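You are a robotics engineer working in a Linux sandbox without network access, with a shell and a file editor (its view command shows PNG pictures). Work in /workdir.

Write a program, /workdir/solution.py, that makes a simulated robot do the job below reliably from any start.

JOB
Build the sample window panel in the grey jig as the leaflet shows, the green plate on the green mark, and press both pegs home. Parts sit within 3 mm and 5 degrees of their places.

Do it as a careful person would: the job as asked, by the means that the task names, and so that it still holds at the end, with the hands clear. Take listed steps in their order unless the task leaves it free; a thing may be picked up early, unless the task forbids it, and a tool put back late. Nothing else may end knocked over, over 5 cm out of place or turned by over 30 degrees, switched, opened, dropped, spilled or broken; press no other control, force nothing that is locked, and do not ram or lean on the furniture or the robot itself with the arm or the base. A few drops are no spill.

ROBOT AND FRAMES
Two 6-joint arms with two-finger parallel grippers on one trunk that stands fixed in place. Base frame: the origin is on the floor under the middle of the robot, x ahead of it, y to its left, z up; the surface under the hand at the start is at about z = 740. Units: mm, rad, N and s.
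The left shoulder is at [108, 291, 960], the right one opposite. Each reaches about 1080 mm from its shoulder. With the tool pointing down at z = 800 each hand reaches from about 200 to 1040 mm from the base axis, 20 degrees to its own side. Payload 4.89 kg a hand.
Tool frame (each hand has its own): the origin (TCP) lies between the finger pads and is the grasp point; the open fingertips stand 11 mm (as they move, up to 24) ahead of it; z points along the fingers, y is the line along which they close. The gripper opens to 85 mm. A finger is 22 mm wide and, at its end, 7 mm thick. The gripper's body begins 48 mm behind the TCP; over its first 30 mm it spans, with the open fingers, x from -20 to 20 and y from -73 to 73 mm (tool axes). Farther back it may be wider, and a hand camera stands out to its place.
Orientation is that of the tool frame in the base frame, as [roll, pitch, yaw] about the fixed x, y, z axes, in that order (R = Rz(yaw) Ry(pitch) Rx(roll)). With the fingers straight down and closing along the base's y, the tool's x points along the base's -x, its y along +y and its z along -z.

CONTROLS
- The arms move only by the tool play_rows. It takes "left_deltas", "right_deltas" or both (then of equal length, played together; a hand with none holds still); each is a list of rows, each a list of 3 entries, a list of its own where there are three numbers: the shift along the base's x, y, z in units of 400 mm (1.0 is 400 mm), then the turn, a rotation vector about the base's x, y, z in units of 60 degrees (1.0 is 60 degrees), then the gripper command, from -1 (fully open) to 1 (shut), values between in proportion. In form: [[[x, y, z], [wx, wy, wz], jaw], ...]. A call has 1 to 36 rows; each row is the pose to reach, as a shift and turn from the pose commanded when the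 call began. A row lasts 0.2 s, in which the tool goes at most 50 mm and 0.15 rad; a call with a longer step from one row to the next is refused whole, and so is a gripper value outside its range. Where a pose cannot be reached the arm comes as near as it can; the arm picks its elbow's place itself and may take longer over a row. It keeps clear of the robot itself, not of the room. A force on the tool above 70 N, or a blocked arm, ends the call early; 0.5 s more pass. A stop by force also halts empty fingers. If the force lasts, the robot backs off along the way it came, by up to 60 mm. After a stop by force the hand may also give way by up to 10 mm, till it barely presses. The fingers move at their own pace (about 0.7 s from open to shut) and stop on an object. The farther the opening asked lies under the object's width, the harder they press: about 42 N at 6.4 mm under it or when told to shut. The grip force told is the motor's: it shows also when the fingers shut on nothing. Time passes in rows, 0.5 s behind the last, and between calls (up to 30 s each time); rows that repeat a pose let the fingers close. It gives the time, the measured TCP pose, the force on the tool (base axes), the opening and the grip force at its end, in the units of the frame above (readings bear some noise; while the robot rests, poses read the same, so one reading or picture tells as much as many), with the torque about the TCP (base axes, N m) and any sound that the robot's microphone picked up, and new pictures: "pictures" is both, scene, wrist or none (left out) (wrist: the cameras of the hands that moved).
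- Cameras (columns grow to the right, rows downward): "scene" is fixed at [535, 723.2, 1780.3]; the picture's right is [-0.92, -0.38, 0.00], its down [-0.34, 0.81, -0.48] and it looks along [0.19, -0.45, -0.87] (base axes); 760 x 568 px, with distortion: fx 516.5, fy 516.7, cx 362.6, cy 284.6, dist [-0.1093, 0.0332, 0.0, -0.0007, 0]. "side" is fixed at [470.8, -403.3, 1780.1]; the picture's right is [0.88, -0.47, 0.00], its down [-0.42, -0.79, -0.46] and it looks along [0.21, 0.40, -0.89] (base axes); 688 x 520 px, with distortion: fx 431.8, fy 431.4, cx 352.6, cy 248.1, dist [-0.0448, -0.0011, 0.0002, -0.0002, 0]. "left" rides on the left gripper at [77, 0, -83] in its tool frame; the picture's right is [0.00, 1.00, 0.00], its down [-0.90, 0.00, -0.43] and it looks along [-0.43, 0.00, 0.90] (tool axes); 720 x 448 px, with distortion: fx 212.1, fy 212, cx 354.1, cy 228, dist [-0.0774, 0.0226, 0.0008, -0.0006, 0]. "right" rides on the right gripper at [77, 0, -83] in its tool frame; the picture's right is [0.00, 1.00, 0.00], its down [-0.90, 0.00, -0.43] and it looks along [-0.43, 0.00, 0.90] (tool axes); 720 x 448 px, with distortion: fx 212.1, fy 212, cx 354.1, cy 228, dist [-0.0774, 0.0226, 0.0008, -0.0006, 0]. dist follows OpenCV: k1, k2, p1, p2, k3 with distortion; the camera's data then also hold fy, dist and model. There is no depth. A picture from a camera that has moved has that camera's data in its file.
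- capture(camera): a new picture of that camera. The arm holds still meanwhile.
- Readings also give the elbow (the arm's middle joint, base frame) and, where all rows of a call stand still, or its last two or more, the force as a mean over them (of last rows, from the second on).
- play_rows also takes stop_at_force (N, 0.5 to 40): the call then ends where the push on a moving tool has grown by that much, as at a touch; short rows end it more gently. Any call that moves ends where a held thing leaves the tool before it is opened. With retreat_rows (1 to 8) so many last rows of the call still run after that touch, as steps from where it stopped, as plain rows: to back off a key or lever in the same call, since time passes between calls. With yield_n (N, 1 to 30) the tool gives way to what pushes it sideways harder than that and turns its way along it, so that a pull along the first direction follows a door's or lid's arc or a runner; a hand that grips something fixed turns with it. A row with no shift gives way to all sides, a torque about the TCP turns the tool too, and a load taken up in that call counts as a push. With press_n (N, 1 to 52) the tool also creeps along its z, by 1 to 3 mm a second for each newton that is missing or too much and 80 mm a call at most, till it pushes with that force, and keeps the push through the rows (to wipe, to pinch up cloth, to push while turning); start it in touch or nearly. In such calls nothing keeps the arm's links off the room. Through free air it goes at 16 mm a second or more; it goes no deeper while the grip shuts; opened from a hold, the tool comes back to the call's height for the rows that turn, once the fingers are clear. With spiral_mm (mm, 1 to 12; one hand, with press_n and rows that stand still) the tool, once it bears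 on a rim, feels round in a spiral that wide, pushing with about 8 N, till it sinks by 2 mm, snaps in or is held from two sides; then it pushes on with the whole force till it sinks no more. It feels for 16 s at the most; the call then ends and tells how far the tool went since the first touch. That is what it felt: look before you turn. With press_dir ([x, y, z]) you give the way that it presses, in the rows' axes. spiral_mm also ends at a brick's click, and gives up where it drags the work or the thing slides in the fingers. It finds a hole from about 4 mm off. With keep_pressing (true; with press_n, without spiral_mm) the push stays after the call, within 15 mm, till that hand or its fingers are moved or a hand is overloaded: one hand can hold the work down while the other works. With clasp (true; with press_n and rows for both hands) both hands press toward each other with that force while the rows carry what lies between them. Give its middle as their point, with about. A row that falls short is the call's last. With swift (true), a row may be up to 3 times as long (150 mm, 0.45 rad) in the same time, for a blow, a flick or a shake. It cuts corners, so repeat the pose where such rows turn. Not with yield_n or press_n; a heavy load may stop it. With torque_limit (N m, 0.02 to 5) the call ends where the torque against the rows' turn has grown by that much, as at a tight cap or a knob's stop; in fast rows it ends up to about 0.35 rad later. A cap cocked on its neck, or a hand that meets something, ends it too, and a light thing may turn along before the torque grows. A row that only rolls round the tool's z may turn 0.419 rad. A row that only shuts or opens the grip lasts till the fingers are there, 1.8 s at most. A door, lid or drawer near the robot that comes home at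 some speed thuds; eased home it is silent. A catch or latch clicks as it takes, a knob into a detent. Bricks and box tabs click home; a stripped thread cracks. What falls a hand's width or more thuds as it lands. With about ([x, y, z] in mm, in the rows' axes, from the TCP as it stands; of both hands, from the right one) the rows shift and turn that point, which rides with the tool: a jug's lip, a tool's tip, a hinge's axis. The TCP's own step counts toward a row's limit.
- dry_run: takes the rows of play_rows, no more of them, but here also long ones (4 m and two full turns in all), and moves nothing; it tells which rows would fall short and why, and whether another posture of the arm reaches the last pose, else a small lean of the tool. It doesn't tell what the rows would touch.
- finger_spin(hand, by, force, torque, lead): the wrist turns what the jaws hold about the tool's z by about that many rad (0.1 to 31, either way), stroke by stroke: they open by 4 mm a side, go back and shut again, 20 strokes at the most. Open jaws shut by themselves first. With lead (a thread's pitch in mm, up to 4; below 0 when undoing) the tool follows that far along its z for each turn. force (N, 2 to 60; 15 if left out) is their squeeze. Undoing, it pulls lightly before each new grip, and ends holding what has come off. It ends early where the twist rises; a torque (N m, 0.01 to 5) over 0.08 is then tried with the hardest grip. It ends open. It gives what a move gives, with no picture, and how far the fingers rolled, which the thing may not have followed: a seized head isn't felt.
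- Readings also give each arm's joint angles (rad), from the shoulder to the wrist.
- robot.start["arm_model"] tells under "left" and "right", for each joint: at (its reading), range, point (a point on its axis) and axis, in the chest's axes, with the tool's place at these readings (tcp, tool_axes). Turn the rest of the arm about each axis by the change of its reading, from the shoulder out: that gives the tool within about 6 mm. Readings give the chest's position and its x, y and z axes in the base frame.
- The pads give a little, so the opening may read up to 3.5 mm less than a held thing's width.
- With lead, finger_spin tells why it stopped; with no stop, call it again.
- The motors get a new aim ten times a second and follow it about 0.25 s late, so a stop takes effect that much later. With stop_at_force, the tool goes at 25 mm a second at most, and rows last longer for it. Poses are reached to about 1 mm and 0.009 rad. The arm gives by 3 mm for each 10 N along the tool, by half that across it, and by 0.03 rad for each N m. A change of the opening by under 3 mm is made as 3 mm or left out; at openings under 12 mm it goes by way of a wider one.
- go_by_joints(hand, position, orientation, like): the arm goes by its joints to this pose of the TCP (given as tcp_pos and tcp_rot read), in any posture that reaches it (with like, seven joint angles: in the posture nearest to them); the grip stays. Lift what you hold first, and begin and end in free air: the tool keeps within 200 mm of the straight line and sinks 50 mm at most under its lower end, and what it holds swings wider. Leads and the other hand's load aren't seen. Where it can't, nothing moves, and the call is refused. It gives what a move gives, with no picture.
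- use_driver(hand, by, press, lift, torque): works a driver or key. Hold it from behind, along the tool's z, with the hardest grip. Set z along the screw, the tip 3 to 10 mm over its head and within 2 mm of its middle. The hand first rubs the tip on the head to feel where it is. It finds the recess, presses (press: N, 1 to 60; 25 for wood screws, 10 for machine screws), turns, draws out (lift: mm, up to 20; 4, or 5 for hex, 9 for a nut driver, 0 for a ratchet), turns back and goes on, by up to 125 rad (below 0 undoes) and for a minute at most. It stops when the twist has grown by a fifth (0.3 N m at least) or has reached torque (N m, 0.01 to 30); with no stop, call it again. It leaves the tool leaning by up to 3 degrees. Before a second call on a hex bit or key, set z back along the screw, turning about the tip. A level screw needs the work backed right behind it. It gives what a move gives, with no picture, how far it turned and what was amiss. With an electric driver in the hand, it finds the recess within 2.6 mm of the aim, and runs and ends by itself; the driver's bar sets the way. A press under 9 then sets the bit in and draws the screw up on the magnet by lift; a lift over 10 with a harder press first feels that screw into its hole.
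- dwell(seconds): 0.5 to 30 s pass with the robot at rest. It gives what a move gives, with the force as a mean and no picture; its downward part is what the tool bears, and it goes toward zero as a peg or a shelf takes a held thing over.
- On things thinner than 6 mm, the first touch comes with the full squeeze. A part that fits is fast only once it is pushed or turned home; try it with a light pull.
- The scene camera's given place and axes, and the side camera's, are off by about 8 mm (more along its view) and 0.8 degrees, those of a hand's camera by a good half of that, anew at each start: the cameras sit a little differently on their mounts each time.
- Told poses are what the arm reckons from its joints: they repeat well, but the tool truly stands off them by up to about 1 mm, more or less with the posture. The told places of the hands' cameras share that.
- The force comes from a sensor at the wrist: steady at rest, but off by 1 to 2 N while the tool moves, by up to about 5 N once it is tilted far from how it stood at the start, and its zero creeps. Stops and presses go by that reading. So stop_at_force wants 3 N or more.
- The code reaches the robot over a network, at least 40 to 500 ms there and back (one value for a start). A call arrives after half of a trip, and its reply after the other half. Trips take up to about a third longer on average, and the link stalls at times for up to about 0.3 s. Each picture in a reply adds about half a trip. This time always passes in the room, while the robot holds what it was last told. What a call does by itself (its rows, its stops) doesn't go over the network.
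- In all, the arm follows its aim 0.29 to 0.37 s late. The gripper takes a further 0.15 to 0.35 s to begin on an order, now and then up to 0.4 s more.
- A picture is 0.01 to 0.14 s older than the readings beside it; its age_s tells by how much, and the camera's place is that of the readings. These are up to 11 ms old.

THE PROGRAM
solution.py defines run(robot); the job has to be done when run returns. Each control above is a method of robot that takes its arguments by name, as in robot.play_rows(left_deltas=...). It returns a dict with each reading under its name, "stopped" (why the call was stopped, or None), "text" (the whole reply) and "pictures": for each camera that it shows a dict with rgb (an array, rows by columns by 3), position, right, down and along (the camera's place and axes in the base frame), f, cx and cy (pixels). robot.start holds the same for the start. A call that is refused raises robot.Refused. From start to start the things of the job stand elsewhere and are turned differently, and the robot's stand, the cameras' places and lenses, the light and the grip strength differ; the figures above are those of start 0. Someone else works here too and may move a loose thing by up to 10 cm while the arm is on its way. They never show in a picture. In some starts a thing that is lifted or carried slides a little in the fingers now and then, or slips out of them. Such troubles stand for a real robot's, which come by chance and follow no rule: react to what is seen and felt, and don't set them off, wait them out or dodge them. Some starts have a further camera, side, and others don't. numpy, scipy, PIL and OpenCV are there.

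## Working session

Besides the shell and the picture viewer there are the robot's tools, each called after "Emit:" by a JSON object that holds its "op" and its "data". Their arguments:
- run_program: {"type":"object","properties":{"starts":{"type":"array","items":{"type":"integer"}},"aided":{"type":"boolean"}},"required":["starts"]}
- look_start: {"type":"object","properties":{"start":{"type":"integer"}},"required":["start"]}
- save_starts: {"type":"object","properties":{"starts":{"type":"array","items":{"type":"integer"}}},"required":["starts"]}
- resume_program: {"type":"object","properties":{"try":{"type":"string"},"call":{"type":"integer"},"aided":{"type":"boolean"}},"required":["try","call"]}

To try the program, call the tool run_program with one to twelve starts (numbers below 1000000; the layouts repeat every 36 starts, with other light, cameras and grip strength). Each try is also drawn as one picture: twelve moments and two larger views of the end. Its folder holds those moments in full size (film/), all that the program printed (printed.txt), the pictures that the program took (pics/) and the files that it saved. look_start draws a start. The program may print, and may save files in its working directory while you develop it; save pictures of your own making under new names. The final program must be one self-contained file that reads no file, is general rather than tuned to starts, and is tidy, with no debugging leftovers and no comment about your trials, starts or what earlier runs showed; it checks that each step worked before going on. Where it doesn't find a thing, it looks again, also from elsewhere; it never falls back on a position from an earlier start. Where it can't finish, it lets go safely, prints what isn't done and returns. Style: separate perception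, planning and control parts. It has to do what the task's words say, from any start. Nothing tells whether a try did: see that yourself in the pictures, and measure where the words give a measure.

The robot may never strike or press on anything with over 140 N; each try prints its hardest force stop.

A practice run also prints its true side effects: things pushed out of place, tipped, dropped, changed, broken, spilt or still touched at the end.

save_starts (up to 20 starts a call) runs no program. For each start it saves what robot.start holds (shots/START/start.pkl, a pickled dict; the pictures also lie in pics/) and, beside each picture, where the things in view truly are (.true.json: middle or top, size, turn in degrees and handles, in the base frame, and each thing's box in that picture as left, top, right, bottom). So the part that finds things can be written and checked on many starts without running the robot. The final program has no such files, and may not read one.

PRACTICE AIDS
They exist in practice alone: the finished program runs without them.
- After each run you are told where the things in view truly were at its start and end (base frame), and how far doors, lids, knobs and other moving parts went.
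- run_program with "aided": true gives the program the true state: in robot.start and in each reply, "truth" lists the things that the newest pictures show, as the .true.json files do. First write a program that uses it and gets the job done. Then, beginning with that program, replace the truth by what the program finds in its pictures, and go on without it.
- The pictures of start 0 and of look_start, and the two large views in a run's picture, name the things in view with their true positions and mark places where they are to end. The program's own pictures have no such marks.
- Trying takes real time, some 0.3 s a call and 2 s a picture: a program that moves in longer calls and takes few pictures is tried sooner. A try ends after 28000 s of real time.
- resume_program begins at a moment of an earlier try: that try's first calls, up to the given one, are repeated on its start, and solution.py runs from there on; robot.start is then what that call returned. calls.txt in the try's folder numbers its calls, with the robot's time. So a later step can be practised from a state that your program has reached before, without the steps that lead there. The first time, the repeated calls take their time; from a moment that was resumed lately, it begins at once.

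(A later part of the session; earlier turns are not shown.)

```bash
cd /workdir && cat src/e_scene.py
```

```text
# ======================================================================================
# Perception: what is known of the bench
# ======================================================================================

Kind = namedtuple("Kind", "name shape material count")
SOLE = Kind("sole plate", PLATE, "green", 1)
HEAD = Kind("head plate", PLATE, "pine", 1)
STUDS = Kind("stud", STUD, "pine", 2)
TRIMMERS = Kind("trimmer", TRIMMER, "pine", 2)
BLOCKS = Kind("insulation block", BLOCK, "brown", 2)
SHEATHING = Kind("board", BOARD, "pine", 1)
PEGS = Kind("peg", PEG, "brown", 2)
PEG_STAND = Kind("peg stand", STAND, "pine", 1)
BEAMS = SOLE, HEAD, STUDS, TRIMMERS, BLOCKS

CRISP_EDGES = ("top", "hole", "rim", "label", "mark")  # those that no shadow blurs
BATTEN_HEIGHT = 32.0
PANEL_HEIGHT = TIMBER_HEIGHT + BOARD_THICKNESS


class Part(Body):
    def __init__(self, kind, T):
        super().__init__(kind.shape, T)
        self.kind, self.seat = kind, None  # seat: the one in which it has been found to lie home

    @property
    def seated(self):
        return self.seat is not None

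    @property
    def centre(self):
        return self.T[:3, 3]


def is_level(shape, T):
    """Whether a part lies the way it does on the table at the start."""
    return footing(shape, T)[2, 2] > (0.96 if shape is PEG else 0.9993)


def lying(shape, T):
    """The pose of a part that lies level over a pose on some surface."""
    return T @ (PEG_LYING if shape is PEG else pose(Z * shape.size[2] / 2))


def footing(shape, T):
    """The pose on its surface of a part that lies level."""
    return T @ inv(lying(shape, np.eye(4)))


def nearest_views(views, body, count=4):
    """The views that show most of a body, and largest."""
    def worth(view):
        shown = len(visible_edges(body, view, tags=CRISP_EDGES)[0])
        return shown * max(unit(view.eye - body.T[:3, 3])[2], 0) / norm(view.eye - body.T[:3, 3])
    return sorted(views, key=worth, reverse=True)[:count]


class Scene:
    def __init__(self, jig):
        self.jig, self.parts = jig, []
        self.failed_picks = []  # tool poses at which the fingers got no hold

    @property
    def floor_z(self):
        return self.jig.T[2, 3]

    @property
    def table_z(self):
        return self.floor_z - JIG_THICKNESS

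    @property
    def bodies(self):
        return [self.jig] + self.parts

    @property
    def obstacles(self):
        return self.bodies + [Body(LEAFLET, self.jig.T)]

    def others(self, part):
        return [body for body in self.bodies if body is not part]

    @property
    def bench(self):
        """The x and y ranges in which parts may lie."""
        x, y = self.jig.T[:2, 3]
        return (x - 380, x + 470), (y - 700, y + 700)

    def surfaces(self, kind):
        """The heights at which a part of this kind may lie, the usual one first."""
        others = {SHEATHING: [self.table_z, self.floor_z + TIMBER_HEIGHT], PEGS: [self.floor_z, self.floor_z + PANEL_HEIGHT]}.get(kind, [self.floor_z])
        return [self.table_z + BATTEN_HEIGHT * (kind is SHEATHING)] + others

    def seated(self, *kinds):
        return [part for part in self.parts if part.seated and (part.kind in kinds or not kinds)]

    def loose(self, *kinds):
        return [part for part in self.parts if not part.seated and (part.kind in kinds or not kinds)]

    def missing(self, kind):
        return kind.count - sum(part.kind is kind for part in self.parts)

    def is_stray(self, part):
        """Whether a loose part has fallen over, or onto the jig or another part."""
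        return not is_level(part.shape, part.T) or footing(part.shape, part.T)[2, 3] > self.surfaces(part.kind)[0] + 5

    def neighbours(self, part):
        """The loose beams that leave no room for a finger beside a part, the nearest first."""
        gaps = {other: box_distance(part.shape.boxes, apply(inv(part.T) @ other.T, other.shape.bulk)).min()
                for other in self.loose(*BEAMS) if other is not part}
        return sorted((other for other in gaps if gaps[other] < 45), key=gaps.get)

    def discover(self, kind, views, area=None, surface=None):
        """Adds those parts of a kind that lie level in the views and that are not known yet."""
        surface, size = surface or self.surfaces(kind)[0], kind.shape.size
        if kind is PEGS:
            guesses = PlaneMap(views, surface + 10, area or self.bench, brownness, self.parts).pegs(8)
        else:
            plane = PlaneMap(views, surface + size[2], area or self.bench, woodiness, self.parts)
            guesses = plane.boards(2) if kind is SHEATHING else plane.rectangles(*size[:2], 5)
        for guess in guesses:
            part = Part(kind, lying(kind.shape, flat_pose(*guess[:2, 3], surface, yaw_of(guess))))
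            if self.missing(kind) and self.has_room_for(part):
                near = nearest_views(views, part)
                if self.refit(part, near, 6) and self.has_its_colour(part, near) and self.has_room_for(part):
                    self.parts.append(part)

    def has_room_for(self, part):
        """Whether a part can be where it seems to be, without lying within something known."""
        low, high = part.shape.boxes[:, :1], part.shape.boxes[:, 1:]
        core = low + (high - low) * grid(*[[0.25, 0.5, 0.75]] * 3)
        return np.mean(self.depth_of(apply(part.T, core.reshape(-1, 3))) > 1) < 0.2

    def depth_of(self, points, within=10):
        """How deep each point lies in the table or in a known thing that is within reach; below zero where it is clear of all."""
        depth = self.table_z - points[:, 2]
        for body in self.obstacles:
            local = apply(inv(body.T), points)
            near = box_distance(body.shape.hull, local) < within
            depth[near] = np.maximum(depth[near], -box_distance(body.shape.boxes, local[near]))
        return depth

    def discover_fallen(self, kind, views, place):
        """Adds a part that may lie any way up and lean on others. Straight edges that belong to nothing known give the lead."""
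        shape, maps = kind.shape, [EdgeMap(view, 5) for view in views]
        samples = shape.samples[::len(shape.samples) // 70]
        leads, guesses = [], []
        for ends in lines_in_space(maps, self.table_z + np.r_[0:170:5.0, 170:310:10.0], place, 340):
            points = np.linspace(*ends, 5)
            known = np.median(self.depth_of(points)) > -4
            if len(leads) < 14 and not known and all(norm(np.cross(points - a, unit(b - a)), axis=1).max() > 4 for a, b in leads):
                leads.append(ends)
                poses = poses_along(shape, ends)
                inner = surface_points(shape.hull, 50) @ poses[:, :3, :3].transpose(0, 2, 1) + poses[:, None, :3, 3]
                depths = self.depth_of(inner.reshape(-1, 3)).reshape(len(poses), -1).max(1)
                poses = poses[(depths < 8) & (depths > -20)]
                if len(poses):
                    scores = mean_support(np.concatenate([edges.support(samples, poses) for edges in maps], axis=1), 30)
                    guesses += [(poses[i], scores[i]) for i in np.argsort(-scores)[:20]]
        trials = []
        for guess in best_apart(*map(np.array, zip(*guesses)), shape, 6, 12) if guesses else []:
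            rough = Body(shape, guess)
            fit_pose(rough, views, [8, 8, 8, 0.1, 0.05, 0.05], (6, 4, 3), self.bodies)
            for turn in (np.eye(4), HALF_TURN)[:1 + (shape in (PLATE, STUD))]:
                part = Part(kind, rough.T @ turn)
                share = fit_pose(part, views, [5, 5, 5, 0.1, 0.03, 0.03], (4, 3, 2), self.bodies)
                trials.append((share * self.has_its_colour(part, views) * self.has_room_for(part), part))
        _dbg[:] = leads, guesses, trials
        share, part = max(trials, key=lambda trial: trial[0], default=(0, None))
        log("   fallen", kind.name, round(share, 2), part and show(part.T))
        if share > 0.55:
            self.parts.append(part)

    def find_hole(self, part, views):
        """Turns the pose of a plate over if the views speak for its hole being on the other face. Tells whether they do."""
        top, bottom = (sum(shows_hole(T, view, self.others(part)) for view in views) for T in (part.T, part.T @ END_OVER_END))
        turned = part.shape is PLATE and bottom > top
        if turned:
            part.T = part.T @ END_OVER_END
            log("   turned over", top, bottom)
        return turned

    def examine(self, part, views):
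        """Finds out how a beam or board that has fallen is tilted."""
        fit_pose(part, views, [8, 8, 8, 0.1, 0.05, 0.05], (6, 4, 3, 2), self.bodies)
        self.find_hole(part, views)
        self.refit(part, views, 4)
        log("   found", part.kind.name, show(part.T))

    def discover_standing(self, seat, view):
        """Adds a peg that stands in its hole, upright or leaning."""
        head = find_ring(PEG_FACE, apply(seat, -X * (PEG.end + 15)), view, (8, 8))
        if head is not None and self.missing(PEGS):
            axis = unit(apply(seat, X * (PEG.neck + BOARD_THICKNESS / 2)) - head)
            peg = Part(PEGS, peg_pose(head + axis * PEG.end, axis))
            if self.has_its_colour(peg, [view]):
                self.parts.append(peg)

    def discover_fallen_peg(self, views, place):
        """Adds a peg near a place that may lean or stand any way up. Its head gives the lead."""
        axes = [Z, -Z] + [unit(offset + Z * rise) for offset in circle(1, 8) for rise in (-1, -0.2, 0.6)]
        balls = brown_balls(views, self.table_z + np.arange(5, 130, 2.0), PEG_HEAD_RADIUS - 1.5, self.obstacles)
        heads = (head for head in balls if norm((head - place)[:2]) < 300 and head[0] < self.bench[0][1] - 20
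                 and -42 < self.depth_of(head[None], 50)[0] < -3)
        tinted, trials = [in_brown(view) for view in views], []
        for head, axis in itertools.product(itertools.islice(heads, 8), axes):
            peg = Part(PEGS, peg_pose(head + axis * (PEG.end - PEG_HEAD / 2), axis))
            if self.has_room_for(peg):
                share = fit_pose(peg, tinted, [5, 5, 5, 0.5, 0.5, 0.5], (8, 5, 3, 3), self.obstacles)
                trials.append((share * self.has_room_for(peg), peg))
        share, peg = max(trials, key=lambda trial: trial[0], default=(0, None))
        log("   fallen peg", len(trials), np.sort([t[0] for t in trials])[::-1][:6].round(2).tolist(), peg and show(peg.T))
        if share > 0.72:
            peg.T = peg_pose(peg.centre, peg.T[:3, 0])
            self.parts.append(peg)

    def review(self, views, place, wanted):
        """Brings what is known of the loose parts round a place up to date, and looks there for a wanted kind."""
        kinds = [wanted]
        for part in self.loose():
            near = box_distance(part.shape.hull, apply(inv(part.T), [place]))[0] < 170
            if near and not self.find_again(part, nearest_views(views, part)):
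                self.parts.remove(part)
                kinds.append(part.kind)
            elif near:
                self.find_hole(part, views)
        for kind in kinds:
            known = len(self.parts)
            for surface in self.surfaces(kind):
                if self.missing(kind):
                    self.discover(kind, views, [(value - 300, value + 300) for value in place[:2]], surface)
            if kind is not PEGS:
                if self.missing(kind):
                    self.discover_fallen(kind, views, place)
                for part in self.parts[known:]:
                    self.examine(part, views)

    @staticmethod
    def has_its_colour(part, views):
        """Whether the face of a part that is turned up looks like what the part is made of."""
        if part.kind is PEGS:
            spots = patch(part, (-15, 12), (-2, 2), 5) if is_level(PEG, part.T) else patch(part, (-PEG.end,) * 2, (-6, 6), 0)
        else:
            axis, half = np.abs(part.T[2, :3]).argmax(), part.shape.size / 2
            points = grid(np.linspace(0.4, 0.8, 7) if part.kind is SHEATHING else np.linspace(0.2, 0.4, 7),
                          *[np.linspace(-0.3, 0.3, 4)] * 2) * half
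            points[:, axis] = half[axis] * np.sign(part.T[2, axis])
            spots = apply(part.T, points)[None]
        return looks_like(median_colour(views, spots), part.kind.material)

    def refit(self, part, views, reach=8, widely=False):
        """Fits a loose part anew, where it may have been shifted a little. Tells whether the views show it there."""
        guesses, level = [part.T], is_level(part.shape, part.T)
        if level and part.shape in (PLATE, STUD, PEG):
            guesses.append(lying(part.shape, footing(part.shape, part.T) @ HALF_TURN))
        if widely:
            guesses = [shifted(T, offset) for T in guesses for offset in circle(9, 8)]
        doubt = [10, 10, 1.0, 0.003, 0.003, 0.1] if level else [6, 6, 1.5, 0.02, 0.01, 0.06]
        trials, reaches = [Body(part.shape, T) for T in guesses], (reach, reach / 2, 3, 2)
        if part.kind is PEGS:  # a round thing has a soft outline
            views = [in_brown(view) for view in views]
            reaches = np.maximum(reaches, 3 * views[0].focal[0] / norm(views[0].eye - part.centre))
        shares = [fit_pose(trial, views, doubt, reaches, self.others(part), CRISP_EDGES if level else None) for trial in trials]
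        if max(shares) < (0.62 if level else 0.5) + 0.12 * widely:
            return False
        part.T = trials[np.argmax(shares)].T
        if level:
            foot = footing(part.shape, part.T)
            surface = min(self.surfaces(part.kind), key=lambda z: abs(z - foot[2, 3]))
            if abs(surface - foot[2, 3]) < 4:
                part.T = lying(part.shape, flat_pose(*foot[:2, 3], surface, yaw_of(foot)))
        return True

    def find_again(self, part, views):
        if part.kind in BEAMS and is_level(part.shape, part.T):
            part.T = part.T @ pose(X * slid_by(part, views))
        return self.refit(part, views) or self.refit(part, views, widely=True)

    def refit_seated(self, part, seat, views, flat):
        """Measures a part that has been put into a seat, and may be known to lie flat. Tells whether the views show it."""
        trial = Body(part.shape, seat)
        doubt = [3, 3, 0.2, 0.001, 0.001, 0.02] if flat else [3, 3, 3, 0.004, 0.03, 0.02]
        seen = fit_pose(trial, views, doubt, (8, 5, 3, 2, 2), self.others(part), CRISP_EDGES) > 0.6
        part.T = trial.T if seen else seat
        return seen
```

```bash
cd /workdir && cat src/d_search.py; cat tmp/t18.py tmp/t47.py
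```

```text
# ======================================================================================
# Perception: searching the bench
# ======================================================================================

JIG_GREY = np.array([0.945, 1.0, 1.055])
# How warm and how green each material may look. Pine is brownish in the shade and on its end grain.
MATERIALS = {"green": ((0.02, 1), (0.025, 1)), "pine": ((0.015, 1), (-0.089, 0.025)), "brown": ((0.1, 1), (-1, -0.07))}


def colours_at(view, points):
    """Balanced colours that a view shows at a two-dimensional array of points; NaN where it shows none."""
    pixels = view.project(points)
    colours = view.colours(pixels) * view.mount.balance
    colours[~view.shows(pixels) | (unit(view.eye - points)[..., 2] < 0.5)] = np.nan
    return colours


def patch(body, x, y, z, count=7):
    """A grid of points on a body."""
    return apply(body.T, grid(np.linspace(*x, count), np.linspace(*y, count), [z]))[None]


def median_colour(views, points):
    colours = np.concatenate([colours_at(view, points).reshape(-1, 3) for view in views])
    colours = colours[np.isfinite(colours[:, 0])]
    return np.median(colours, axis=0) if len(colours) else np.zeros(3)


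def balance_colours(mount, views, jig):
    grey = median_colour(views, patch(jig, (-90, 90), (-110, 110), 0))
    mount.balance = (mount.balance * JIG_GREY * grey.mean() / grey).astype(np.float32)


def hues(colours):
    """How warm and how green colours are."""
    red, green, blue = np.moveaxis(colours, -1, 0)
    total = red + green + blue + 10
    return (red - blue) / total, (green - red) / total


def looks_like(colour, material):
    return all(low < hue < high for hue, (low, high) in zip(hues(colour), MATERIALS[material]))


def woodiness(colours):
    """Brightness, dimmed where the colour is too cool for wood or cork."""
    return colours.max(-1) * np.clip((hues(colours)[0] + 0.02) / 0.04, 0.3, 1)


def greenness(colours):
    return 600 * np.clip(hues(colours)[1], 0, 0.3)


def brownness(colours):
    warm, green = hues(colours)
    return 1200 * np.clip(np.minimum(warm, -1.6 * green) - 0.04, 0, 0.12)


def in_brown(view):
    """The view with only its brownness left, in which the shaded side of a peg stands out from a dark table."""
    tinted = copy.copy(view)
    tinted.image = np.repeat(brownness(view.image * view.mount.balance)[..., None] / 2, 3, axis=2)
    return tinted


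class PlaneMap:
    """What all views agree on in a level plane: each cell holds the lowest value that any of them shows."""

    def __init__(self, views, z, area, feature, known=(), cell=2.5):
        self.corner, self.cell, self.z = np.array([area[0][0], area[1][0]]), cell, z
        xs, ys = np.arange(*area[0], cell), np.arange(*area[1], cell)
        points = np.stack(np.broadcast_arrays(xs[:, None], ys[None, :], z), -1)
        cells, values = points.reshape(-1, 3), np.full(points[..., 0].size, np.nan, np.float32)
        taller = [body for body in known if body.T[2, 3] > z + 10]
        for view in views:
            seen = feature(colours_at(view, points)).ravel()
            for body in taller:
                shown, local = np.flatnonzero(seen < np.nan_to_num(values, nan=np.inf)), inv(body.T)
                seen[shown[sight_blocked(body.shape.boxes, apply(local, view.eye), apply(local, cells[shown]))]] = np.nan
            values = np.fmin(values, seen)
        for body in known:
            values[box_distance(body.shape.boxes, apply(inv(body.T), cells)) < 3] = 0
        self.values = values.reshape(points.shape[:2])

    def search(self, inside, outside, spacing, most, turn_step=rad(3)):
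        """Poses at which all inside strips are high and all outside strips low, best first.

        Strips are (x range, y range) in the frame of the thing sought, which may be turned by half a turn.
        """
        strips = [grid(*[np.linspace(*span, int(np.clip(np.ptp(span) / 8, 2, 8))) for span in strip])
                  for strip in inside + outside]
        starts, sizes = np.cumsum([0] + [len(s) for s in strips[:-1]]), np.array([len(s) for s in strips])
        samples = np.concatenate(strips)
        border = int(norm(samples, axis=1).max() / self.cell) + 2
        seen = np.pad(np.isfinite(self.values), border).astype(np.float32)
        values = np.pad(np.nan_to_num(self.values), border).astype(np.float32)
        solid = norm(samples[:starts[len(inside)]], axis=1).min() < 30
        likely = cv2.blur(values, (5, 5)) > 45 if solid else np.pad(np.ones(self.values.shape, bool), border)
        rows, columns = np.nonzero(likely & (seen > 0))
        if not solid:
            rows, columns = (v[(rows % 2 == 0) & (columns % 2 == 0)] for v in (rows, columns))
        centres = rows * values.shape[1] + columns
        best, best_yaw = np.zeros(len(centres)), np.zeros(len(centres))
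        for yaw in np.arange(0, np.pi, turn_step):
            offsets = np.rint(samples @ expm(Z * yaw)[:2, :2].T / self.cell).astype(int) @ [values.shape[1], 1]
            cells = centres[:, None] + offsets
            counts = np.add.reduceat(seen.ravel()[cells], starts, axis=1)
            means = np.add.reduceat(values.ravel()[cells], starts, axis=1) / np.maximum(counts, 1)
            high, low = means[:, :len(inside)], means[:, len(inside):]
            score = 0.7 * (high.min(1) - low.max(1)) + 0.3 * (high.mean(1) - low.mean(1))
            score = score / (high.mean(1) + 40) * ((counts / sizes).min(1) > 0.3)
            best, best_yaw = np.maximum(best, score), np.where(score > best, yaw, best_yaw)
        places = (np.c_[rows, columns] - border) * self.cell + self.corner
        found = []
        while len(found) < most and len(best) and best.max() > 0.08:
            i = best.argmax()
            found.append(flat_pose(*places[i], self.z, best_yaw[i]))
            best[norm(places - places[i], axis=1) < spacing] = 0
        return found

    def rectangles(self, length, width, most):
        """Poses of bright rectangles of this size."""
        x, y = length / 2, width / 2
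        cuts = np.linspace(-x + 5, x - 5, 5)
        inside = [((a, b), (-y + 9, y - 9)) for a, b in zip(cuts, cuts[1:])]
        inside += [((-x + 5, x - 5), (s * (y - 6), s * (y - 4))) for s in (-1, 1)]
        inside += [((s * (x - 8), s * (x - 4)), (-y + 6, y - 6)) for s in (-1, 1)]
        outside = [((-x, x), (s * (y + 4), s * (y + 8))) for s in (-1, 1)]
        outside += [((s * (x + 4), s * (x + 9)), (-y + 4, y - 4)) for s in (-1, 1)]
        return self.search(inside, outside, 30, most)

    def boards(self, most):
        inside = [((s * 70, s * 172), (-92, 92)) for s in (-1, 1)] + [((-60, 60), (s * 68, s * 93)) for s in (-1, 1)]
        outside = [((-170, 170), (s * 106, s * 112)) for s in (-1, 1)]
        outside += [((s * 186, s * 192), (-90, 90)) for s in (-1, 1)] + [((-48, 48), (-54, 54))]
        return self.search(inside, outside, 40, most)

    def pegs(self, most):
        inside = [((x - 5, x + 5), (-2.5, 2.5)) for x in (-11, 0, 11)]
        outside = [((-20, 20), (s * 15, s * 19)) for s in (-1, 1)] + [((s * 26, s * 30), (-8, 8)) for s in (-1, 1)]
        return self.search(inside, outside, 20, most, rad(10))


def straight_edges(view):
    """The directions in which a view sees the two ends of each of its long straight edges."""
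    found = cv2.createLineSegmentDetector().detect(np.clip(view.image.mean(2), 0, 255).astype(np.uint8))[0]
    ends = np.zeros((1, 2, 2)) if found is None else found.reshape(-1, 2, 2)
    sights = view.sights(ends)
    return sights[(norm(ends[:, 0] - ends[:, 1], axis=1) > 30) & view.shows(ends).all(1) & (sights[..., 2] < 0).all(1)]


def lines_in_space(maps, heights, centre, radius):
    """Straight edges near a place that several views agree on, as their two ends, the most telling first."""
    pairs, shares, lines = grid(heights, heights)[..., None], np.linspace(0.08, 0.92, 6)[:, None], []
    for own in maps:
        for sights in straight_edges(own.view):
            ends = own.view.eye + sights * (pairs - own.view.eye[2]) / sights[:, 2:]
            ends = ends[(norm(ends[..., :2] - centre[:2], axis=2) < radius).all(1)]
            if len(ends):
                spans = ends[:, 1:] - ends[:, :1]
                support = mean_support(np.concatenate(
                    [other.at(apply(inv(other.view.T), ends[:, :1] + shares * spans), unit(spans) @ other.view.T[:3, :3])
                     for other in maps if other is not own], axis=1), 5)
                best = support.argmax()
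                lines.append((support[best] ** 3 * np.sqrt(norm(spans[best])), ends[best]))
    return [ends for _, ends in sorted(lines, key=lambda line: -line[0])]


def poses_along(shape, ends):
    """Poses of a shape that put one of its edges on a line. None of them is upside down."""
    length, along = norm(ends[1] - ends[0]), unit(ends[1] - ends[0])
    line, poses = pose(ends.mean(0), expm(turn_between(X, along))), []
    for axes in (np.roll(np.eye(3), k, axis=0) for k in range(3)):
        size = axes @ shape.size
        if not poses or size[0] > length - 8:
            spare = max(size[0] - length, 0) / 2 + 4
            slides, rolls, ways = grid(np.arange(-spare, spare + 1, 5.0), rad(np.arange(0, 360, 5)), [-1, 1]).T
            corners = np.c_[slides, ways * size[1] / 2, np.full(len(ways), size[2] / 2)]
            poses.extend(line @ pose(rotation=expm(X * rolls[:, None])) @ pose(corners, axes))
    poses = np.array(poses)
    return np.where(poses[:, 2:3, 2:3] < 0, poses @ END_OVER_END, poses)


def brown_spots(view):
    """How far each pixel lies within something brown, and the directions of the innermost ones."""
    inside = cv2.distanceTransform(np.uint8(in_brown(view).image[..., 0] > 30), cv2.DIST_L2, 5)
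    peaks = np.argwhere((inside > 3) & (inside == cv2.dilate(inside, np.ones((9, 9)))))[:, ::-1]
    return inside, view.sights(peaks) if len(peaks) else []


def brown_balls(views, heights, radius, bodies):
    """The middles of brown things, about as thick as a ball of this radius, in the order in which the views agree on them."""
    spots = [brown_spots(view) for view in views]
    points = np.reshape([view.eye + sight * (heights[:, None] - view.eye[2]) / sight[2]
                         for view, (_, sights) in zip(views, spots) for sight in sights if sight[2] < -0.3], (-1, 3))
    agreement = []
    for view, (inside, _) in zip(views, spots):
        pixels = view.project(points)
        thickness = inside[view.cells(pixels)] * apply(inv(view.T), points)[:, 2] / view.focal[0]
        shown = view.shows(pixels) & ~hidden(points, view, bodies)
        agreement.append(np.where(shown, np.clip(1 - 1.5 * abs(thickness / radius - 1), 0, 1), np.nan))
    scores = mean_support(np.transpose(agreement), 1)
    while scores.max(initial=0) > 0.25:
        best = points[scores.argmax()]
        scores[norm(points - best, axis=1) < 2 * radius] = 0
        yield best


def find_ring(shape, centre, view, doubt):
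    """The middle of a level ring that is expected near a point, or None. doubt is sideways and in height."""
    trials = []
    for start in grid([0, -0.8, 0.8], [0, -0.8, 0.8], [0]) * doubt[0]:
        ring = Body(shape, pose(centre + start))
        share = fit_pose(ring, [view], [doubt[0], *doubt, 1e-3, 1e-3, 1e-3], (6, 4, 3, 2))
        trials.append((share - norm(start) / 100, ring.T[:3, 3]))
    share, found = max(trials, key=lambda trial: trial[0])
    return found if share > 0.65 else None


def shows_hole(T, view, bodies):
    """1 if the top of a plate at T is dark where its hole belongs, -1 if it is not, 0 if the view cannot tell."""
    points = apply(T, np.array(circle(2.5, 8) + circle(12, 8)) + Z * TIMBER_HEIGHT / 2)
    pixels = view.project(points)
    if unit(view.eye - points[0]) @ T[:3, 2] < 0.25 or not view.shows(pixels).all() or hidden(points, view, bodies).any():
        return 0
    shades = view.colours(pixels[None])[0].sum(1)
    return 1 if np.median(shades[:8]) < 0.7 * np.median(shades[8:]) else -1


def find_jig(view, floor_z):
    """The jig as a view shows it, or None. Its green mark gives the lead."""
    marks = PlaneMap([view], floor_z, ((300, 1150), (-500, 700)), greenness).rectangles(200, 37, 3)
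    best, best_share = None, 0.78
    for mark, turn, offset in itertools.product(marks, (np.eye(4), HALF_TURN), [np.zeros(3)] + circle(7, 4) + circle(14, 4)):
        jig = Body(JIG, mark @ turn @ pose(offset - Y * PLATE_AT))
        share = fit_pose(jig, [view], [20, 20, 20, 0.02, 0.02, 0.1], (12, 8, 5, 3, 2))
        if share > best_share and len(visible_edges(jig, view)[0]) > 150:
            best, best_share = jig, share
    return best


def calibrate(mount, views, jig):
    """Fits a hand camera's mount and the jig's pose to views of the jig from several sides."""
    share = fit_pose(jig, views, [10, 10, 10, 1e-4, 1e-4, 0.05], (14, 10, 6, 4, 2, 2), mount=mount)
    balance_colours(mount, views, jig)
    return share


"""t18.py RUN START FIRSTCALL kind [nviews]: review on the ring views"""
__name__='x'; exec(open('ov.py').read())
def test(run,start,first,kname,n=6):
    L=[l for l in run_looks(run,start) if l['call']>=first][:n]; V=[view_of(l) for l in L]; sc=scene_of(L[0]); k=[v for v in KINDS.values() if v.name.startswith(kname)][0]
    place=(V[0].mount.arm_error@V[0].told_tool)[:3,3]*[1,1,0]+Z*780; old=list(sc.parts); t=time.time(); _dbg[:]=[],[],[]
    sc.review(V,place,k); leads,guesses,trials=_dbg; new=[p for p in sc.parts if p not in old]
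    print(run,start,first,k.name,'%.0fs'%(time.time()-t),len(leads),[round(t[0],2) for t in trials][:12],'gone',[p.kind.name for p in old if p not in sc.parts],[(p.kind.name,show(p.T).round(1)) for p in new])
    ims=[]
    for v in V:
        im=overlay(v,new,sc.bodies,s=1,mask=False)
        for i,e in enumerate(leads if '-l' in sys.argv else []):
            p=v.project(e); cv2.line(im,*[tuple(np.clip(q,-999,999).astype(int)) for q in p],(255,0,255) if i<4 else (80,80,255),1)
        ims.append(im)
    return ims
a=[x for x in sys.argv[1:] if x[0]!='-']
if a: montage(test(a[0],a[1],int(a[2]),a[3],int((a+[6])[4])),2,'a.png')
"""general peg finder after each recorded drop"""
__name__='x'; exec(open('t24.py').read())
sys.argv.append('-v'); ims=[]
for a in [x for x in sys.argv[1:] if '/' in x]:
    run,s,c=a.split('/'); L=[l for l in run_looks(run,s) if l['call']>=int(c)][:6]
    L=[l for i,l in enumerate(L) if l['call']-L[0]['call']<=2*i+1]
    V=[view_of(l) for l in L]; sc=scene_of(L[0])
    place=(V[0].mount.arm_error@V[0].told_tool)[:3,3]
    n=len(sc.parts); t=time.time(); print(a,len(L),end=''); sc.discover_fallen_peg(V,place)
    for p in sc.parts[n:]:
        k=0
        for v in V:
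            if not v.shows(v.project(p.centre[None]))[0] or hidden(p.centre[None],v,sc.others(p))[0] or k==2: continue
            im,o=crop(v,p.centre,30,3); draw(in_brown(v),p,im,o,3,sc.others(p)); cv2.putText(im,a,(2,14),0,.45,(255,255,0),1); ims.append(im); k+=1
if ims: montage(ims,8,sys.argv[1])
```

```bash
cd /workdir && cat src/c_vision.py; cat tmp/ov.py
```

```text
# ======================================================================================
# Perception: pictures, and fitting the models' edges to them
# ======================================================================================

class Mount:
    """How a camera truly sits relative to the place told for it, how its arm's poses are off, and its colour cast."""

    def __init__(self):
        self.T, self.arm_error = np.eye(4), np.eye(4)
        self.balance = np.ones(3, np.float32)


class View:
    """A hand camera's picture. It knows the tool's pose, and the boxes in the tool frame that block its sight."""

    def __init__(self, picture, mount, told_tool, blinkers):
        self.image = cv2.GaussianBlur(np.asarray(picture["rgb"], np.float32), (0, 0), 0.6)
        u, _, vt = np.linalg.svd(np.array([picture["right"], picture["down"], picture["along"]], float).T)
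        self.told = pose(picture["position"], u @ vt)
        self.focal = np.array([picture["f"], picture.get("fy", picture["f"])], float)
        self.centre = np.array([picture["cx"], picture["cy"]], float)
        self.dist = np.array(picture.get("dist", np.zeros(5)), float)
        self.mount, self.told_tool, self.blinkers = mount, told_tool, blinkers

    @property
    def T(self):
        return self.mount.arm_error @ self.told @ self.mount.T

    @property
    def eye(self):
        return self.T[:3, 3]

    def lens(self, local):
        """Pixels of points given in the camera's frame; far off the picture for those behind it."""
        depth = np.maximum(local[..., 2], 1e-3)
        x, y = np.clip(local[..., 0] / depth, -4, 4), np.clip(local[..., 1] / depth, -4, 4)
        k1, k2, p1, p2, k3 = self.dist
        r2 = x * x + y * y
        gain = 1 + r2 * (k1 + r2 * (k2 + r2 * k3))
        bent = np.stack([x * gain + 2 * p1 * x * y + p2 * (r2 + 2 * x * x),
                         y * gain + 2 * p2 * x * y + p1 * (r2 + 2 * y * y)], -1)
        return bent * self.focal + self.centre

    def project(self, points):
        return self.lens(apply(inv(self.T), points))

    def sights(self, pixels):
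        """The directions in which these pixels look."""
        matrix = np.array([[self.focal[0], 0, self.centre[0]], [0, self.focal[1], self.centre[1]], [0, 0, 1]])
        flat = cv2.undistortPoints(pixels.reshape(-1, 1, 2).astype(float), matrix, self.dist).reshape(pixels.shape)
        return flat @ self.T[:3, :2].T + self.T[:3, 2]

    def colours(self, pixels, interpolation=cv2.INTER_LINEAR):
        """Colours at a two-dimensional array of pixels."""
        return cv2.remap(self.image, pixels.astype(np.float32), None, interpolation, borderMode=cv2.BORDER_REPLICATE)

    def clear_of_gripper(self):
        """A mask of the pixels that show the room."""
        mask = np.zeros(self.image.shape[:2], np.uint8)
        mask[3:-3, 3:-3] = 1
        steps = grid(*[np.linspace(0, 1, 3)] * 3)
        for low, high in self.blinkers + np.array([[-1.0], [1.0]]):
            pixels = self.project(apply(self.mount.arm_error @ self.told_tool, low + steps * (high - low)))
            cv2.fillConvexPoly(mask, cv2.convexHull(np.clip(pixels, -9e3, 9e3).astype(np.int32)), 0)
        return cv2.erode(mask, np.ones((5, 5), np.uint8))

    def shows(self, pixels):
        """Which pixels lie in the picture and are not covered by the gripper."""
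        if getattr(self, "_mask_for", None) is not self.mount.T:
            self._mask, self._mask_for = self.clear_of_gripper(), self.mount.T
        return self._mask[self.cells(pixels)] > 0

    def cells(self, pixels):
        """The rows and columns nearest to pixels."""
        return tuple(np.clip(np.rint(pixels[..., 1 - i]), 0, self.image.shape[i] - 1).astype(int) for i in (0, 1))


def hidden(points, view, bodies):
    """Which points lie behind these bodies, or nearly so."""
    blocked = np.zeros(len(points), bool)
    for body in bodies:
        local = inv(body.T)
        margin = np.array([[-2.0, -2.0, 0.5], [2.0, 2.0, 0.5]]) * (body.shape is not JIG)
        blocked |= sight_blocked(body.shape.boxes[body.shape is JIG:] + margin, apply(local, view.eye), apply(local, points))
    return blocked


def visible_edges(body, view, others=(), tags=None):
    """The edge samples of a body, in its own frame, that this view should show."""
    eye = apply(inv(body.T), view.eye)
    points, tangents, names = body.shape.edges_from(eye)
    world = apply(body.T, points)
    keep = view.shows(view.project(world))
    if tags:
        keep &= np.isin(names, tags)
    lifted = points + unit(eye - points) * 2.0
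    keep &= ~sight_blocked(body.shape.opaque, eye, lifted)
    keep &= ~hidden(world, view, [other for other in others if other is not body and norm((other.T - body.T)[:3, 3]) < 600])
    return points[keep], tangents[keep], names[keep]


def edge_profiles(view, points, tangents, reach):
    """Pixels and picture normals of edge samples, and the colour contrast along those normals."""
    pixels = view.project(points)
    along = unit(view.project(points + tangents * 0.5) - pixels)
    normals = along[:, ::-1] * [1, -1]
    offsets = np.arange(-reach - 1.5, reach + 1.6, 0.5)
    lines = pixels[:, None] + normals[:, None] * offsets[:, None]
    colours = sum(view.colours(lines + along[:, None] * s, cv2.INTER_CUBIC) for s in (-1, 0, 1)) / 3
    contrast = norm(colours[:, 4:] - colours[:, :-4], axis=2) * view.shows(lines[:, 2:-2])
    return pixels, normals, offsets[2:-2], contrast


def match_edges(body, view, reach, others=(), tags=None):
    """Finds each visible edge sample in the picture, within reach pixels of where it is expected."""
    points, tangents, names = visible_edges(body, view, others, tags)
    if not len(points):
        return None
    pixels, normals, offsets, contrast = edge_profiles(view, apply(body.T, points),
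                                                       tangents @ body.T[:3, :3].T, reach)
    before, middle, after = contrast[:, :-2], contrast[:, 1:-1], contrast[:, 2:]
    peaks = (middle > before) & (middle >= after) & (before > 0) & (after > 0)
    liking = np.sqrt(middle) * peaks * np.exp(-0.5 * (offsets[1:-1] / reach) ** 2)
    best = (np.arange(len(points)), liking.argmax(1))
    a, b, c = before[best], middle[best], after[best]
    offset = offsets[1:-1][best[1]] + 0.25 * (a - c) / np.minimum(a - 2 * b + c, -1e-6)
    weight = np.clip((b - 8) / 32, 0, 1) * peaks[best]
    return dict(view=view, points=points, tangents=tangents, tags=names, normals=normals, weight=weight,
                pixels=pixels + normals * np.where(weight > 0, offset, 0)[:, None])


def edge_errors(body, match):
    """Pixel errors of matched edges, with their slopes by the body's pose and the camera's mount."""
    view = match["view"]
    world = apply(body.T, match["points"])
    local = apply(inv(view.T), world)
    pixels = view.lens(local)
    errors = ((pixels - match["pixels"]) * match["normals"]).sum(1)
    slope = np.stack([((view.lens(local + axis * 0.01) - pixels) * match["normals"]).sum(1) * 100
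                      for axis in np.eye(3)], 1)
    in_base = slope @ view.T[:3, :3].T
    return errors, np.c_[in_base, np.cross(world - body.T[:3, 3], in_base), -slope, -np.cross(local, slope)]


def fit_pose(body, views, doubt, reaches=(6, 3, 2), others=(), tags=None, mount=None):
    """Moves the body till its edges lie on those in the views, and tells what share of them do, to half the last reach.

    doubt holds how far its present pose may be off, as three shifts and three turns in level axes along it.
    Other bodies may hide it. A mount that is given is adjusted along with the pose.
    """
    prior = body.T
    mount_doubt = [5, 5, 10, 0.01, 0.01, 0.01] if mount else np.full(6, 1e-9)
    axes = np.eye(12)
    axes[:3, :3] = axes[3:6, 3:6] = expm(Z * yaw_of(prior))
    stiffness = axes @ np.diag(1 / np.r_[doubt, mount_doubt] ** 2) @ axes.T
    share = 0.0
    for reach in reaches:
        matches = list(filter(None, (match_edges(body, view, reach, others, tags) for view in views)))
        if sum(len(match["points"]) for match in matches) < 10:
            return 0.0
        weights = np.concatenate([match["weight"] for match in matches])
        for scale in (reach / 2, reach / 3, reach / 4, reach / 4):
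            errors, slopes = map(np.concatenate, zip(*(edge_errors(body, match) for match in matches)))
            trust = weights / (1 + (errors / scale) ** 2) ** 2
            drift = np.r_[difference(body.T, prior), difference(mount.T, np.eye(4)) if mount else np.zeros(6)]
            step = -np.linalg.solve(slopes.T @ (slopes * trust[:, None]) + stiffness,
                                    slopes.T @ (errors * trust) + stiffness @ drift)
            body.T = nudged(body.T, step[:6])
            if mount:
                mount.T = mount.T @ pose(step[6:9], expm(step[9:]))
        share = float(np.mean((np.abs(errors) < reach / 2) & (weights > 0.15)))
    return share


class EdgeMap:
    """How near each pixel of a view lies to an edge, for each of eight directions. Rates many poses at once."""

    def __init__(self, view, tolerance):
        across, down = (cv2.Sobel(view.image, cv2.CV_32F, *order) / 4 for order in ((1, 0), (0, 1)))
        xx, xy, yy = (across * across).sum(2), (across * down).sum(2), (down * down).sum(2)
        angle = np.arctan2(2 * xy, xx - yy) / 2
        strength = np.sqrt((xx + yy + np.hypot(xx - yy, 2 * xy)) / 2)
        slopes = [(strength * part(angle)).astype(np.int16) for part in (np.cos, np.sin)]
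        self.view, self.nearness = view, np.zeros((8, *angle.shape), np.float32)
        for least in (14, 40):
            edges = cv2.Canny(*slopes, least * 0.7, least, L2gradient=True) > 0
            for k in range(8):
                alike = edges & (np.abs(wrap(2 * angle - k * np.pi / 4)) < 0.7)
                distance = cv2.distanceTransform((~alike).astype(np.uint8), cv2.DIST_L2, 3)
                self.nearness[k] += np.clip(1 - distance / tolerance, 0, 1) / 2

    def at(self, points, tangents):
        """How well the picture bears out edges given in the camera's frame; NaN where it cannot show them."""
        pixels = self.view.lens(points)
        along = self.view.lens(points + tangents) - pixels
        direction = np.rint(np.arctan2(along[..., 0], -along[..., 1]) * 8 / np.pi).astype(int) % 8
        return np.where(self.view.shows(pixels), self.nearness[(direction, *self.view.cells(pixels))], np.nan)

    def support(self, samples, poses):
        """The same for the edge samples of a shape at each of many poses."""
        points, tangents, face, other_face = samples.transpose(1, 0, 2)
        in_camera = inv(self.view.T) @ poses
        turns, places = in_camera[:, :3, :3], in_camera[:, None, :3, 3]
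        sight = -places @ turns - points
        facing = np.maximum((sight * face).sum(2), (sight * other_face).sum(2)) > 0
        turns = turns.transpose(0, 2, 1)
        return np.where(facing, self.at(points @ turns + places, tangents @ turns), np.nan)


def mean_support(support, doubt):
    """The mean of each row. Rows with few entries count for less."""
    return np.nansum(support, -1) / (np.isfinite(support).sum(-1) + doubt)


def best_apart(poses, scores, shape, count, apart):
    """The best-scoring poses of a shape whose corners lie at least that far apart."""
    corners = grid(*shape.hull[0].T) @ poses[:, :3, :3].transpose(0, 2, 1) + poses[:, None, :3, 3]
    scores, chosen = scores.copy(), []
    while len(chosen) < count and scores.max() > -np.inf:
        chosen.append(poses[scores.argmax()])
        scores[norm(corners - corners[scores.argmax()], axis=2).max(1) < apart] = -np.inf
    return chosen


def slid_by(body, views):
    """How far a beam has been pushed along itself. Its long edges do not tell that, so all shifts are compared."""
    shifts = np.arange(-110, 111, 1.0)
    samples = body.shape.samples[np.isin(body.shape.tags, ("top", "hole"))]
    poses = body.T @ pose(X * shifts[:, None])
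    scores = mean_support(np.concatenate([EdgeMap(view, 3).support(samples, poses) for view in views], axis=1), 10)
    _state["slid"] = scores.max() - scores[np.abs(shifts) < 6].max(), shifts[scores.argmax()]
    return shifts[scores.argmax()] * (scores.max() > scores[np.abs(shifts) < 6].max() + 0.06)


def slipped(T, pads, step):
    """A pose after a slip between the pads: a shift and a turn in their frame. Takes a stack of slips too."""
    return pads @ pose(step[..., :3], expm(step[..., 3:])) @ inv(pads) @ T


def slip_between(T, reference, pads):
    return difference(inv(pads) @ T @ inv(reference) @ pads, np.eye(4))


class HoldWatch:
    """The top face of a part as it was when gripped. Its outline and its grain show how it moves between the pads."""

    SIDEWAYS = np.array([0, 1, 0, 0, 0, 1])  # those parts of a slip which the pictures tell better than the grasp does
    GRAIN_STEPS = np.diag([0, 0.2, 0.5, 0, 0.008, 0])[[1, 2, 4]]

    def __init__(self, part, view, pads):
        self.shape = part.shape
        seen = self.by_outline(view, part.T)[1]
        T = slipped(part.T, pads, slip_between(seen, part.T, pads) * self.SIDEWAYS)
        self.outline_error = inv(seen) @ T
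        middle = apply(inv(T), pads[:3, 3])
        xs, ys = middle[0] + np.arange(-110, 110, 1.0), middle[1] + np.arange(-17, 17, 0.4)
        self.points = np.stack(np.broadcast_arrays(xs[:, None], ys, part.shape.size[2] / 2), -1)
        on_face = box_distance(part.shape.boxes, self.points.reshape(-1, 3) - Z * 3) < -2.5
        mask = on_face.reshape(len(xs), -1) & view.shows(view.project(apply(T, self.points)))
        self.mask = cv2.erode(mask.astype(np.float32), np.ones((3, 3)))
        self.pattern = self.grain(view, T)
        self.slopes = np.stack([(self.grain(view, slipped(T, pads, step)) - self.grain(view, slipped(T, pads, -step))) / 2
                                for step in self.GRAIN_STEPS], 1)

    def grain(self, view, T):
        """The lengthwise lines on the face if the part is at T. Shadows are broader, and so are left out."""
        shade = np.log(view.colours(view.project(apply(T, self.points))).sum(-1) + 20)

        def smooth(across):
            return np.divide(*[cv2.GaussianBlur(v * self.mask, (0, 0), across, sigmaY=3) + 1e-6 for v in (shade, 1)])

        lines = (smooth(0.8) - smooth(4))[self.mask > 0]
        return unit(np.tanh(lines / (2 * lines.std() + 1e-6)))

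    def by_grain(self, view, T, pads):
        """How like the first grain the view is at the best pose near T, and that pose."""
        for _ in range(12):
            T = slipped(T, pads, np.linalg.lstsq(self.slopes, self.pattern - self.grain(view, T))[0] @ self.GRAIN_STEPS)
        return self.grain(view, T) @ self.pattern, T

    def by_outline(self, view, T):
        """The share of the outline that the view shows at the best pose near T, and that pose."""
        trial = Body(self.shape, T)
        return fit_pose(trial, [view], [3, 2, 2, 0.003, 0.03, 0.01], (8, 5, 3, 2, 2), tags=("top", "hole")), trial.T

    def follow(self, view, T, pads):
        """The pose of the part that was last known at T, or None. A slip counts only if outline and grain both show it."""
        poses = slipped(T, pads, grid(np.arange(-21, 22, 1.5), [0], np.arange(-12, 17, 4), [0], np.arange(-0.64, 0.65, 0.04), [0]))
        support = EdgeMap(view, 5).support(self.shape.samples[np.isin(self.shape.tags, ("top", "hole"))], poses)
        scores = mean_support(support, 10)
        trials = []
        for guess in [T @ inv(self.outline_error)] + best_apart(poses, scores, self.shape, 5, 4):
            share, outlined = self.by_outline(view, guess)
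            outlined = outlined @ self.outline_error
            likeness, grained = self.by_grain(view, outlined, pads)
            merit = share + max(likeness, 0.5) + 0.15 * (not trials)
            trials.append((merit, outlined, grained if likeness > 0.75 else outlined))
        merit, *witnesses = max(trials, key=lambda trial: trial[0])
        by_outline, by_grain = (slip_between(seen, T, pads) * [1, 1, 1, 0, 1, 1] for seen in witnesses)
        _state["merit"] = [round(float(t[0]), 2) for t in trials], by_outline, by_grain
        if merit < 1.15:
            return None
        agreed = np.median([by_outline, by_grain, np.zeros(6)], axis=0)
        sure = (np.abs(agreed[[0, 2, 4]]) > [1.5, 1.3, 0.011]).any()
        return slipped(T, pads, (by_outline + 2 * by_grain) / 3 * (1 if sure else self.SIDEWAYS))

"""ov.py RUN START CALL... : overlay of the model as it was AFTER the look at these calls (or before with -b)"""
exec(open('/workdir/tmp/dev.py').read())
KINDS={v.name:v for v in list(globals().values()) if isinstance(v,Kind)}
def run_looks(run,start):
    d=f'/workdir/runs/{run}_start{start}'; L=pickle.load(open(d+'/looks.pkl','rb'))
    P=[(f,json.load(open(f[:-4]+'.json'))) for f in sorted(glob.glob(d+'/pics/*.png')) if 'left' in f or 'right' in f]
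    for l in L:
        l['file']=min(P,key=lambda p:norm(np.array(p[1]['position'])-l['told'][:3,3])+100*norm(np.array(p[1]['along'])-l['told'][:3,2]))[0]
    return L
def view_of(l):
    M=Mount(); M.T,M.arm_error,M.balance=l['mount']; return loadview(l['file'],M,l['opening'],any(h and n!='board' for n,T,s,h in l['parts']))
def scene_of(l):
    sc=Scene(Body(JIG,l['jig']))
    for n,T,seated,held in l['parts']:
        p=Part(KINDS[n],T); p.seat=T if seated else None; p.held=held; sc.parts.append(p)
    return sc
if __name__=='__main__':
    a=[x for x in sys.argv[1:] if x[0]!='-']; L=run_looks(a[0],a[1]); ims=[]
    for c in map(int,a[2:]):
        l=min(L,key=lambda l:abs(l['call']-c)); v=view_of(l); sc=scene_of(l)
        im=overlay(v,[] if '-r' in sys.argv else sc.parts,sc.bodies,s=2 if len(a)==3 else 1,mask=False); cv2.putText(im,str(l['call']),(5,20),0,.7,(255,255,0),2); ims.append(im)
    montage(ims,1 if len(ims)==1 else 2,'/workdir/tmp/a.png')
```

```bash
cd /workdir/tmp && python3 t18.py 031 9 135 stud; cp a.png b.png; python3 t18.py 031 19 48 peg; sed -n '/^\[47\]/,/^\[60\] DRAGTEST peg/p' ../runs/031_start19/log.txt | cut -c1-200
```

```text
031 9 135 stud 3s 0 [] gone [] []
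031 19 48 peg 12s 0 [] gone ['peg'] []
[47]    dragged [ 34.6 -20.    0. ] off [-1.3  0.6 -1. ] [-5.   1.4  8.4]
[60]     refit stud True [1.0, 0.8] [-0.3  0.2  0. ] [0.  0.  0.2]
[60]     refit peg False [0.06, 0.11] [0. 0. 0.] [0. 0. 0.]
[60]     refit peg False [0.09, 0.09, 0.03, 0.03, 0.04, 0.05, 0.12, 0.11, 0.18, 0.08, 0.03, 0.03, 0.02, 0.03, 0.18, 0.21] [0. 0. 0.] [0. 0. 0.]
[60] DRAGTEST after ([877.43, 713.83, 746.94, 0.0, 10.0, -161.39], array([-166.3,  268.7,    0. ]))
[60] DRAGTEST peg [877.43, 713.83, 746.94, 0.0, 10.0, -161.39] ('left', [908.61, 731.83, 763.18, -180.0, 0.0, -159.82], array([-54.6, -31.5,   0. ]))
```

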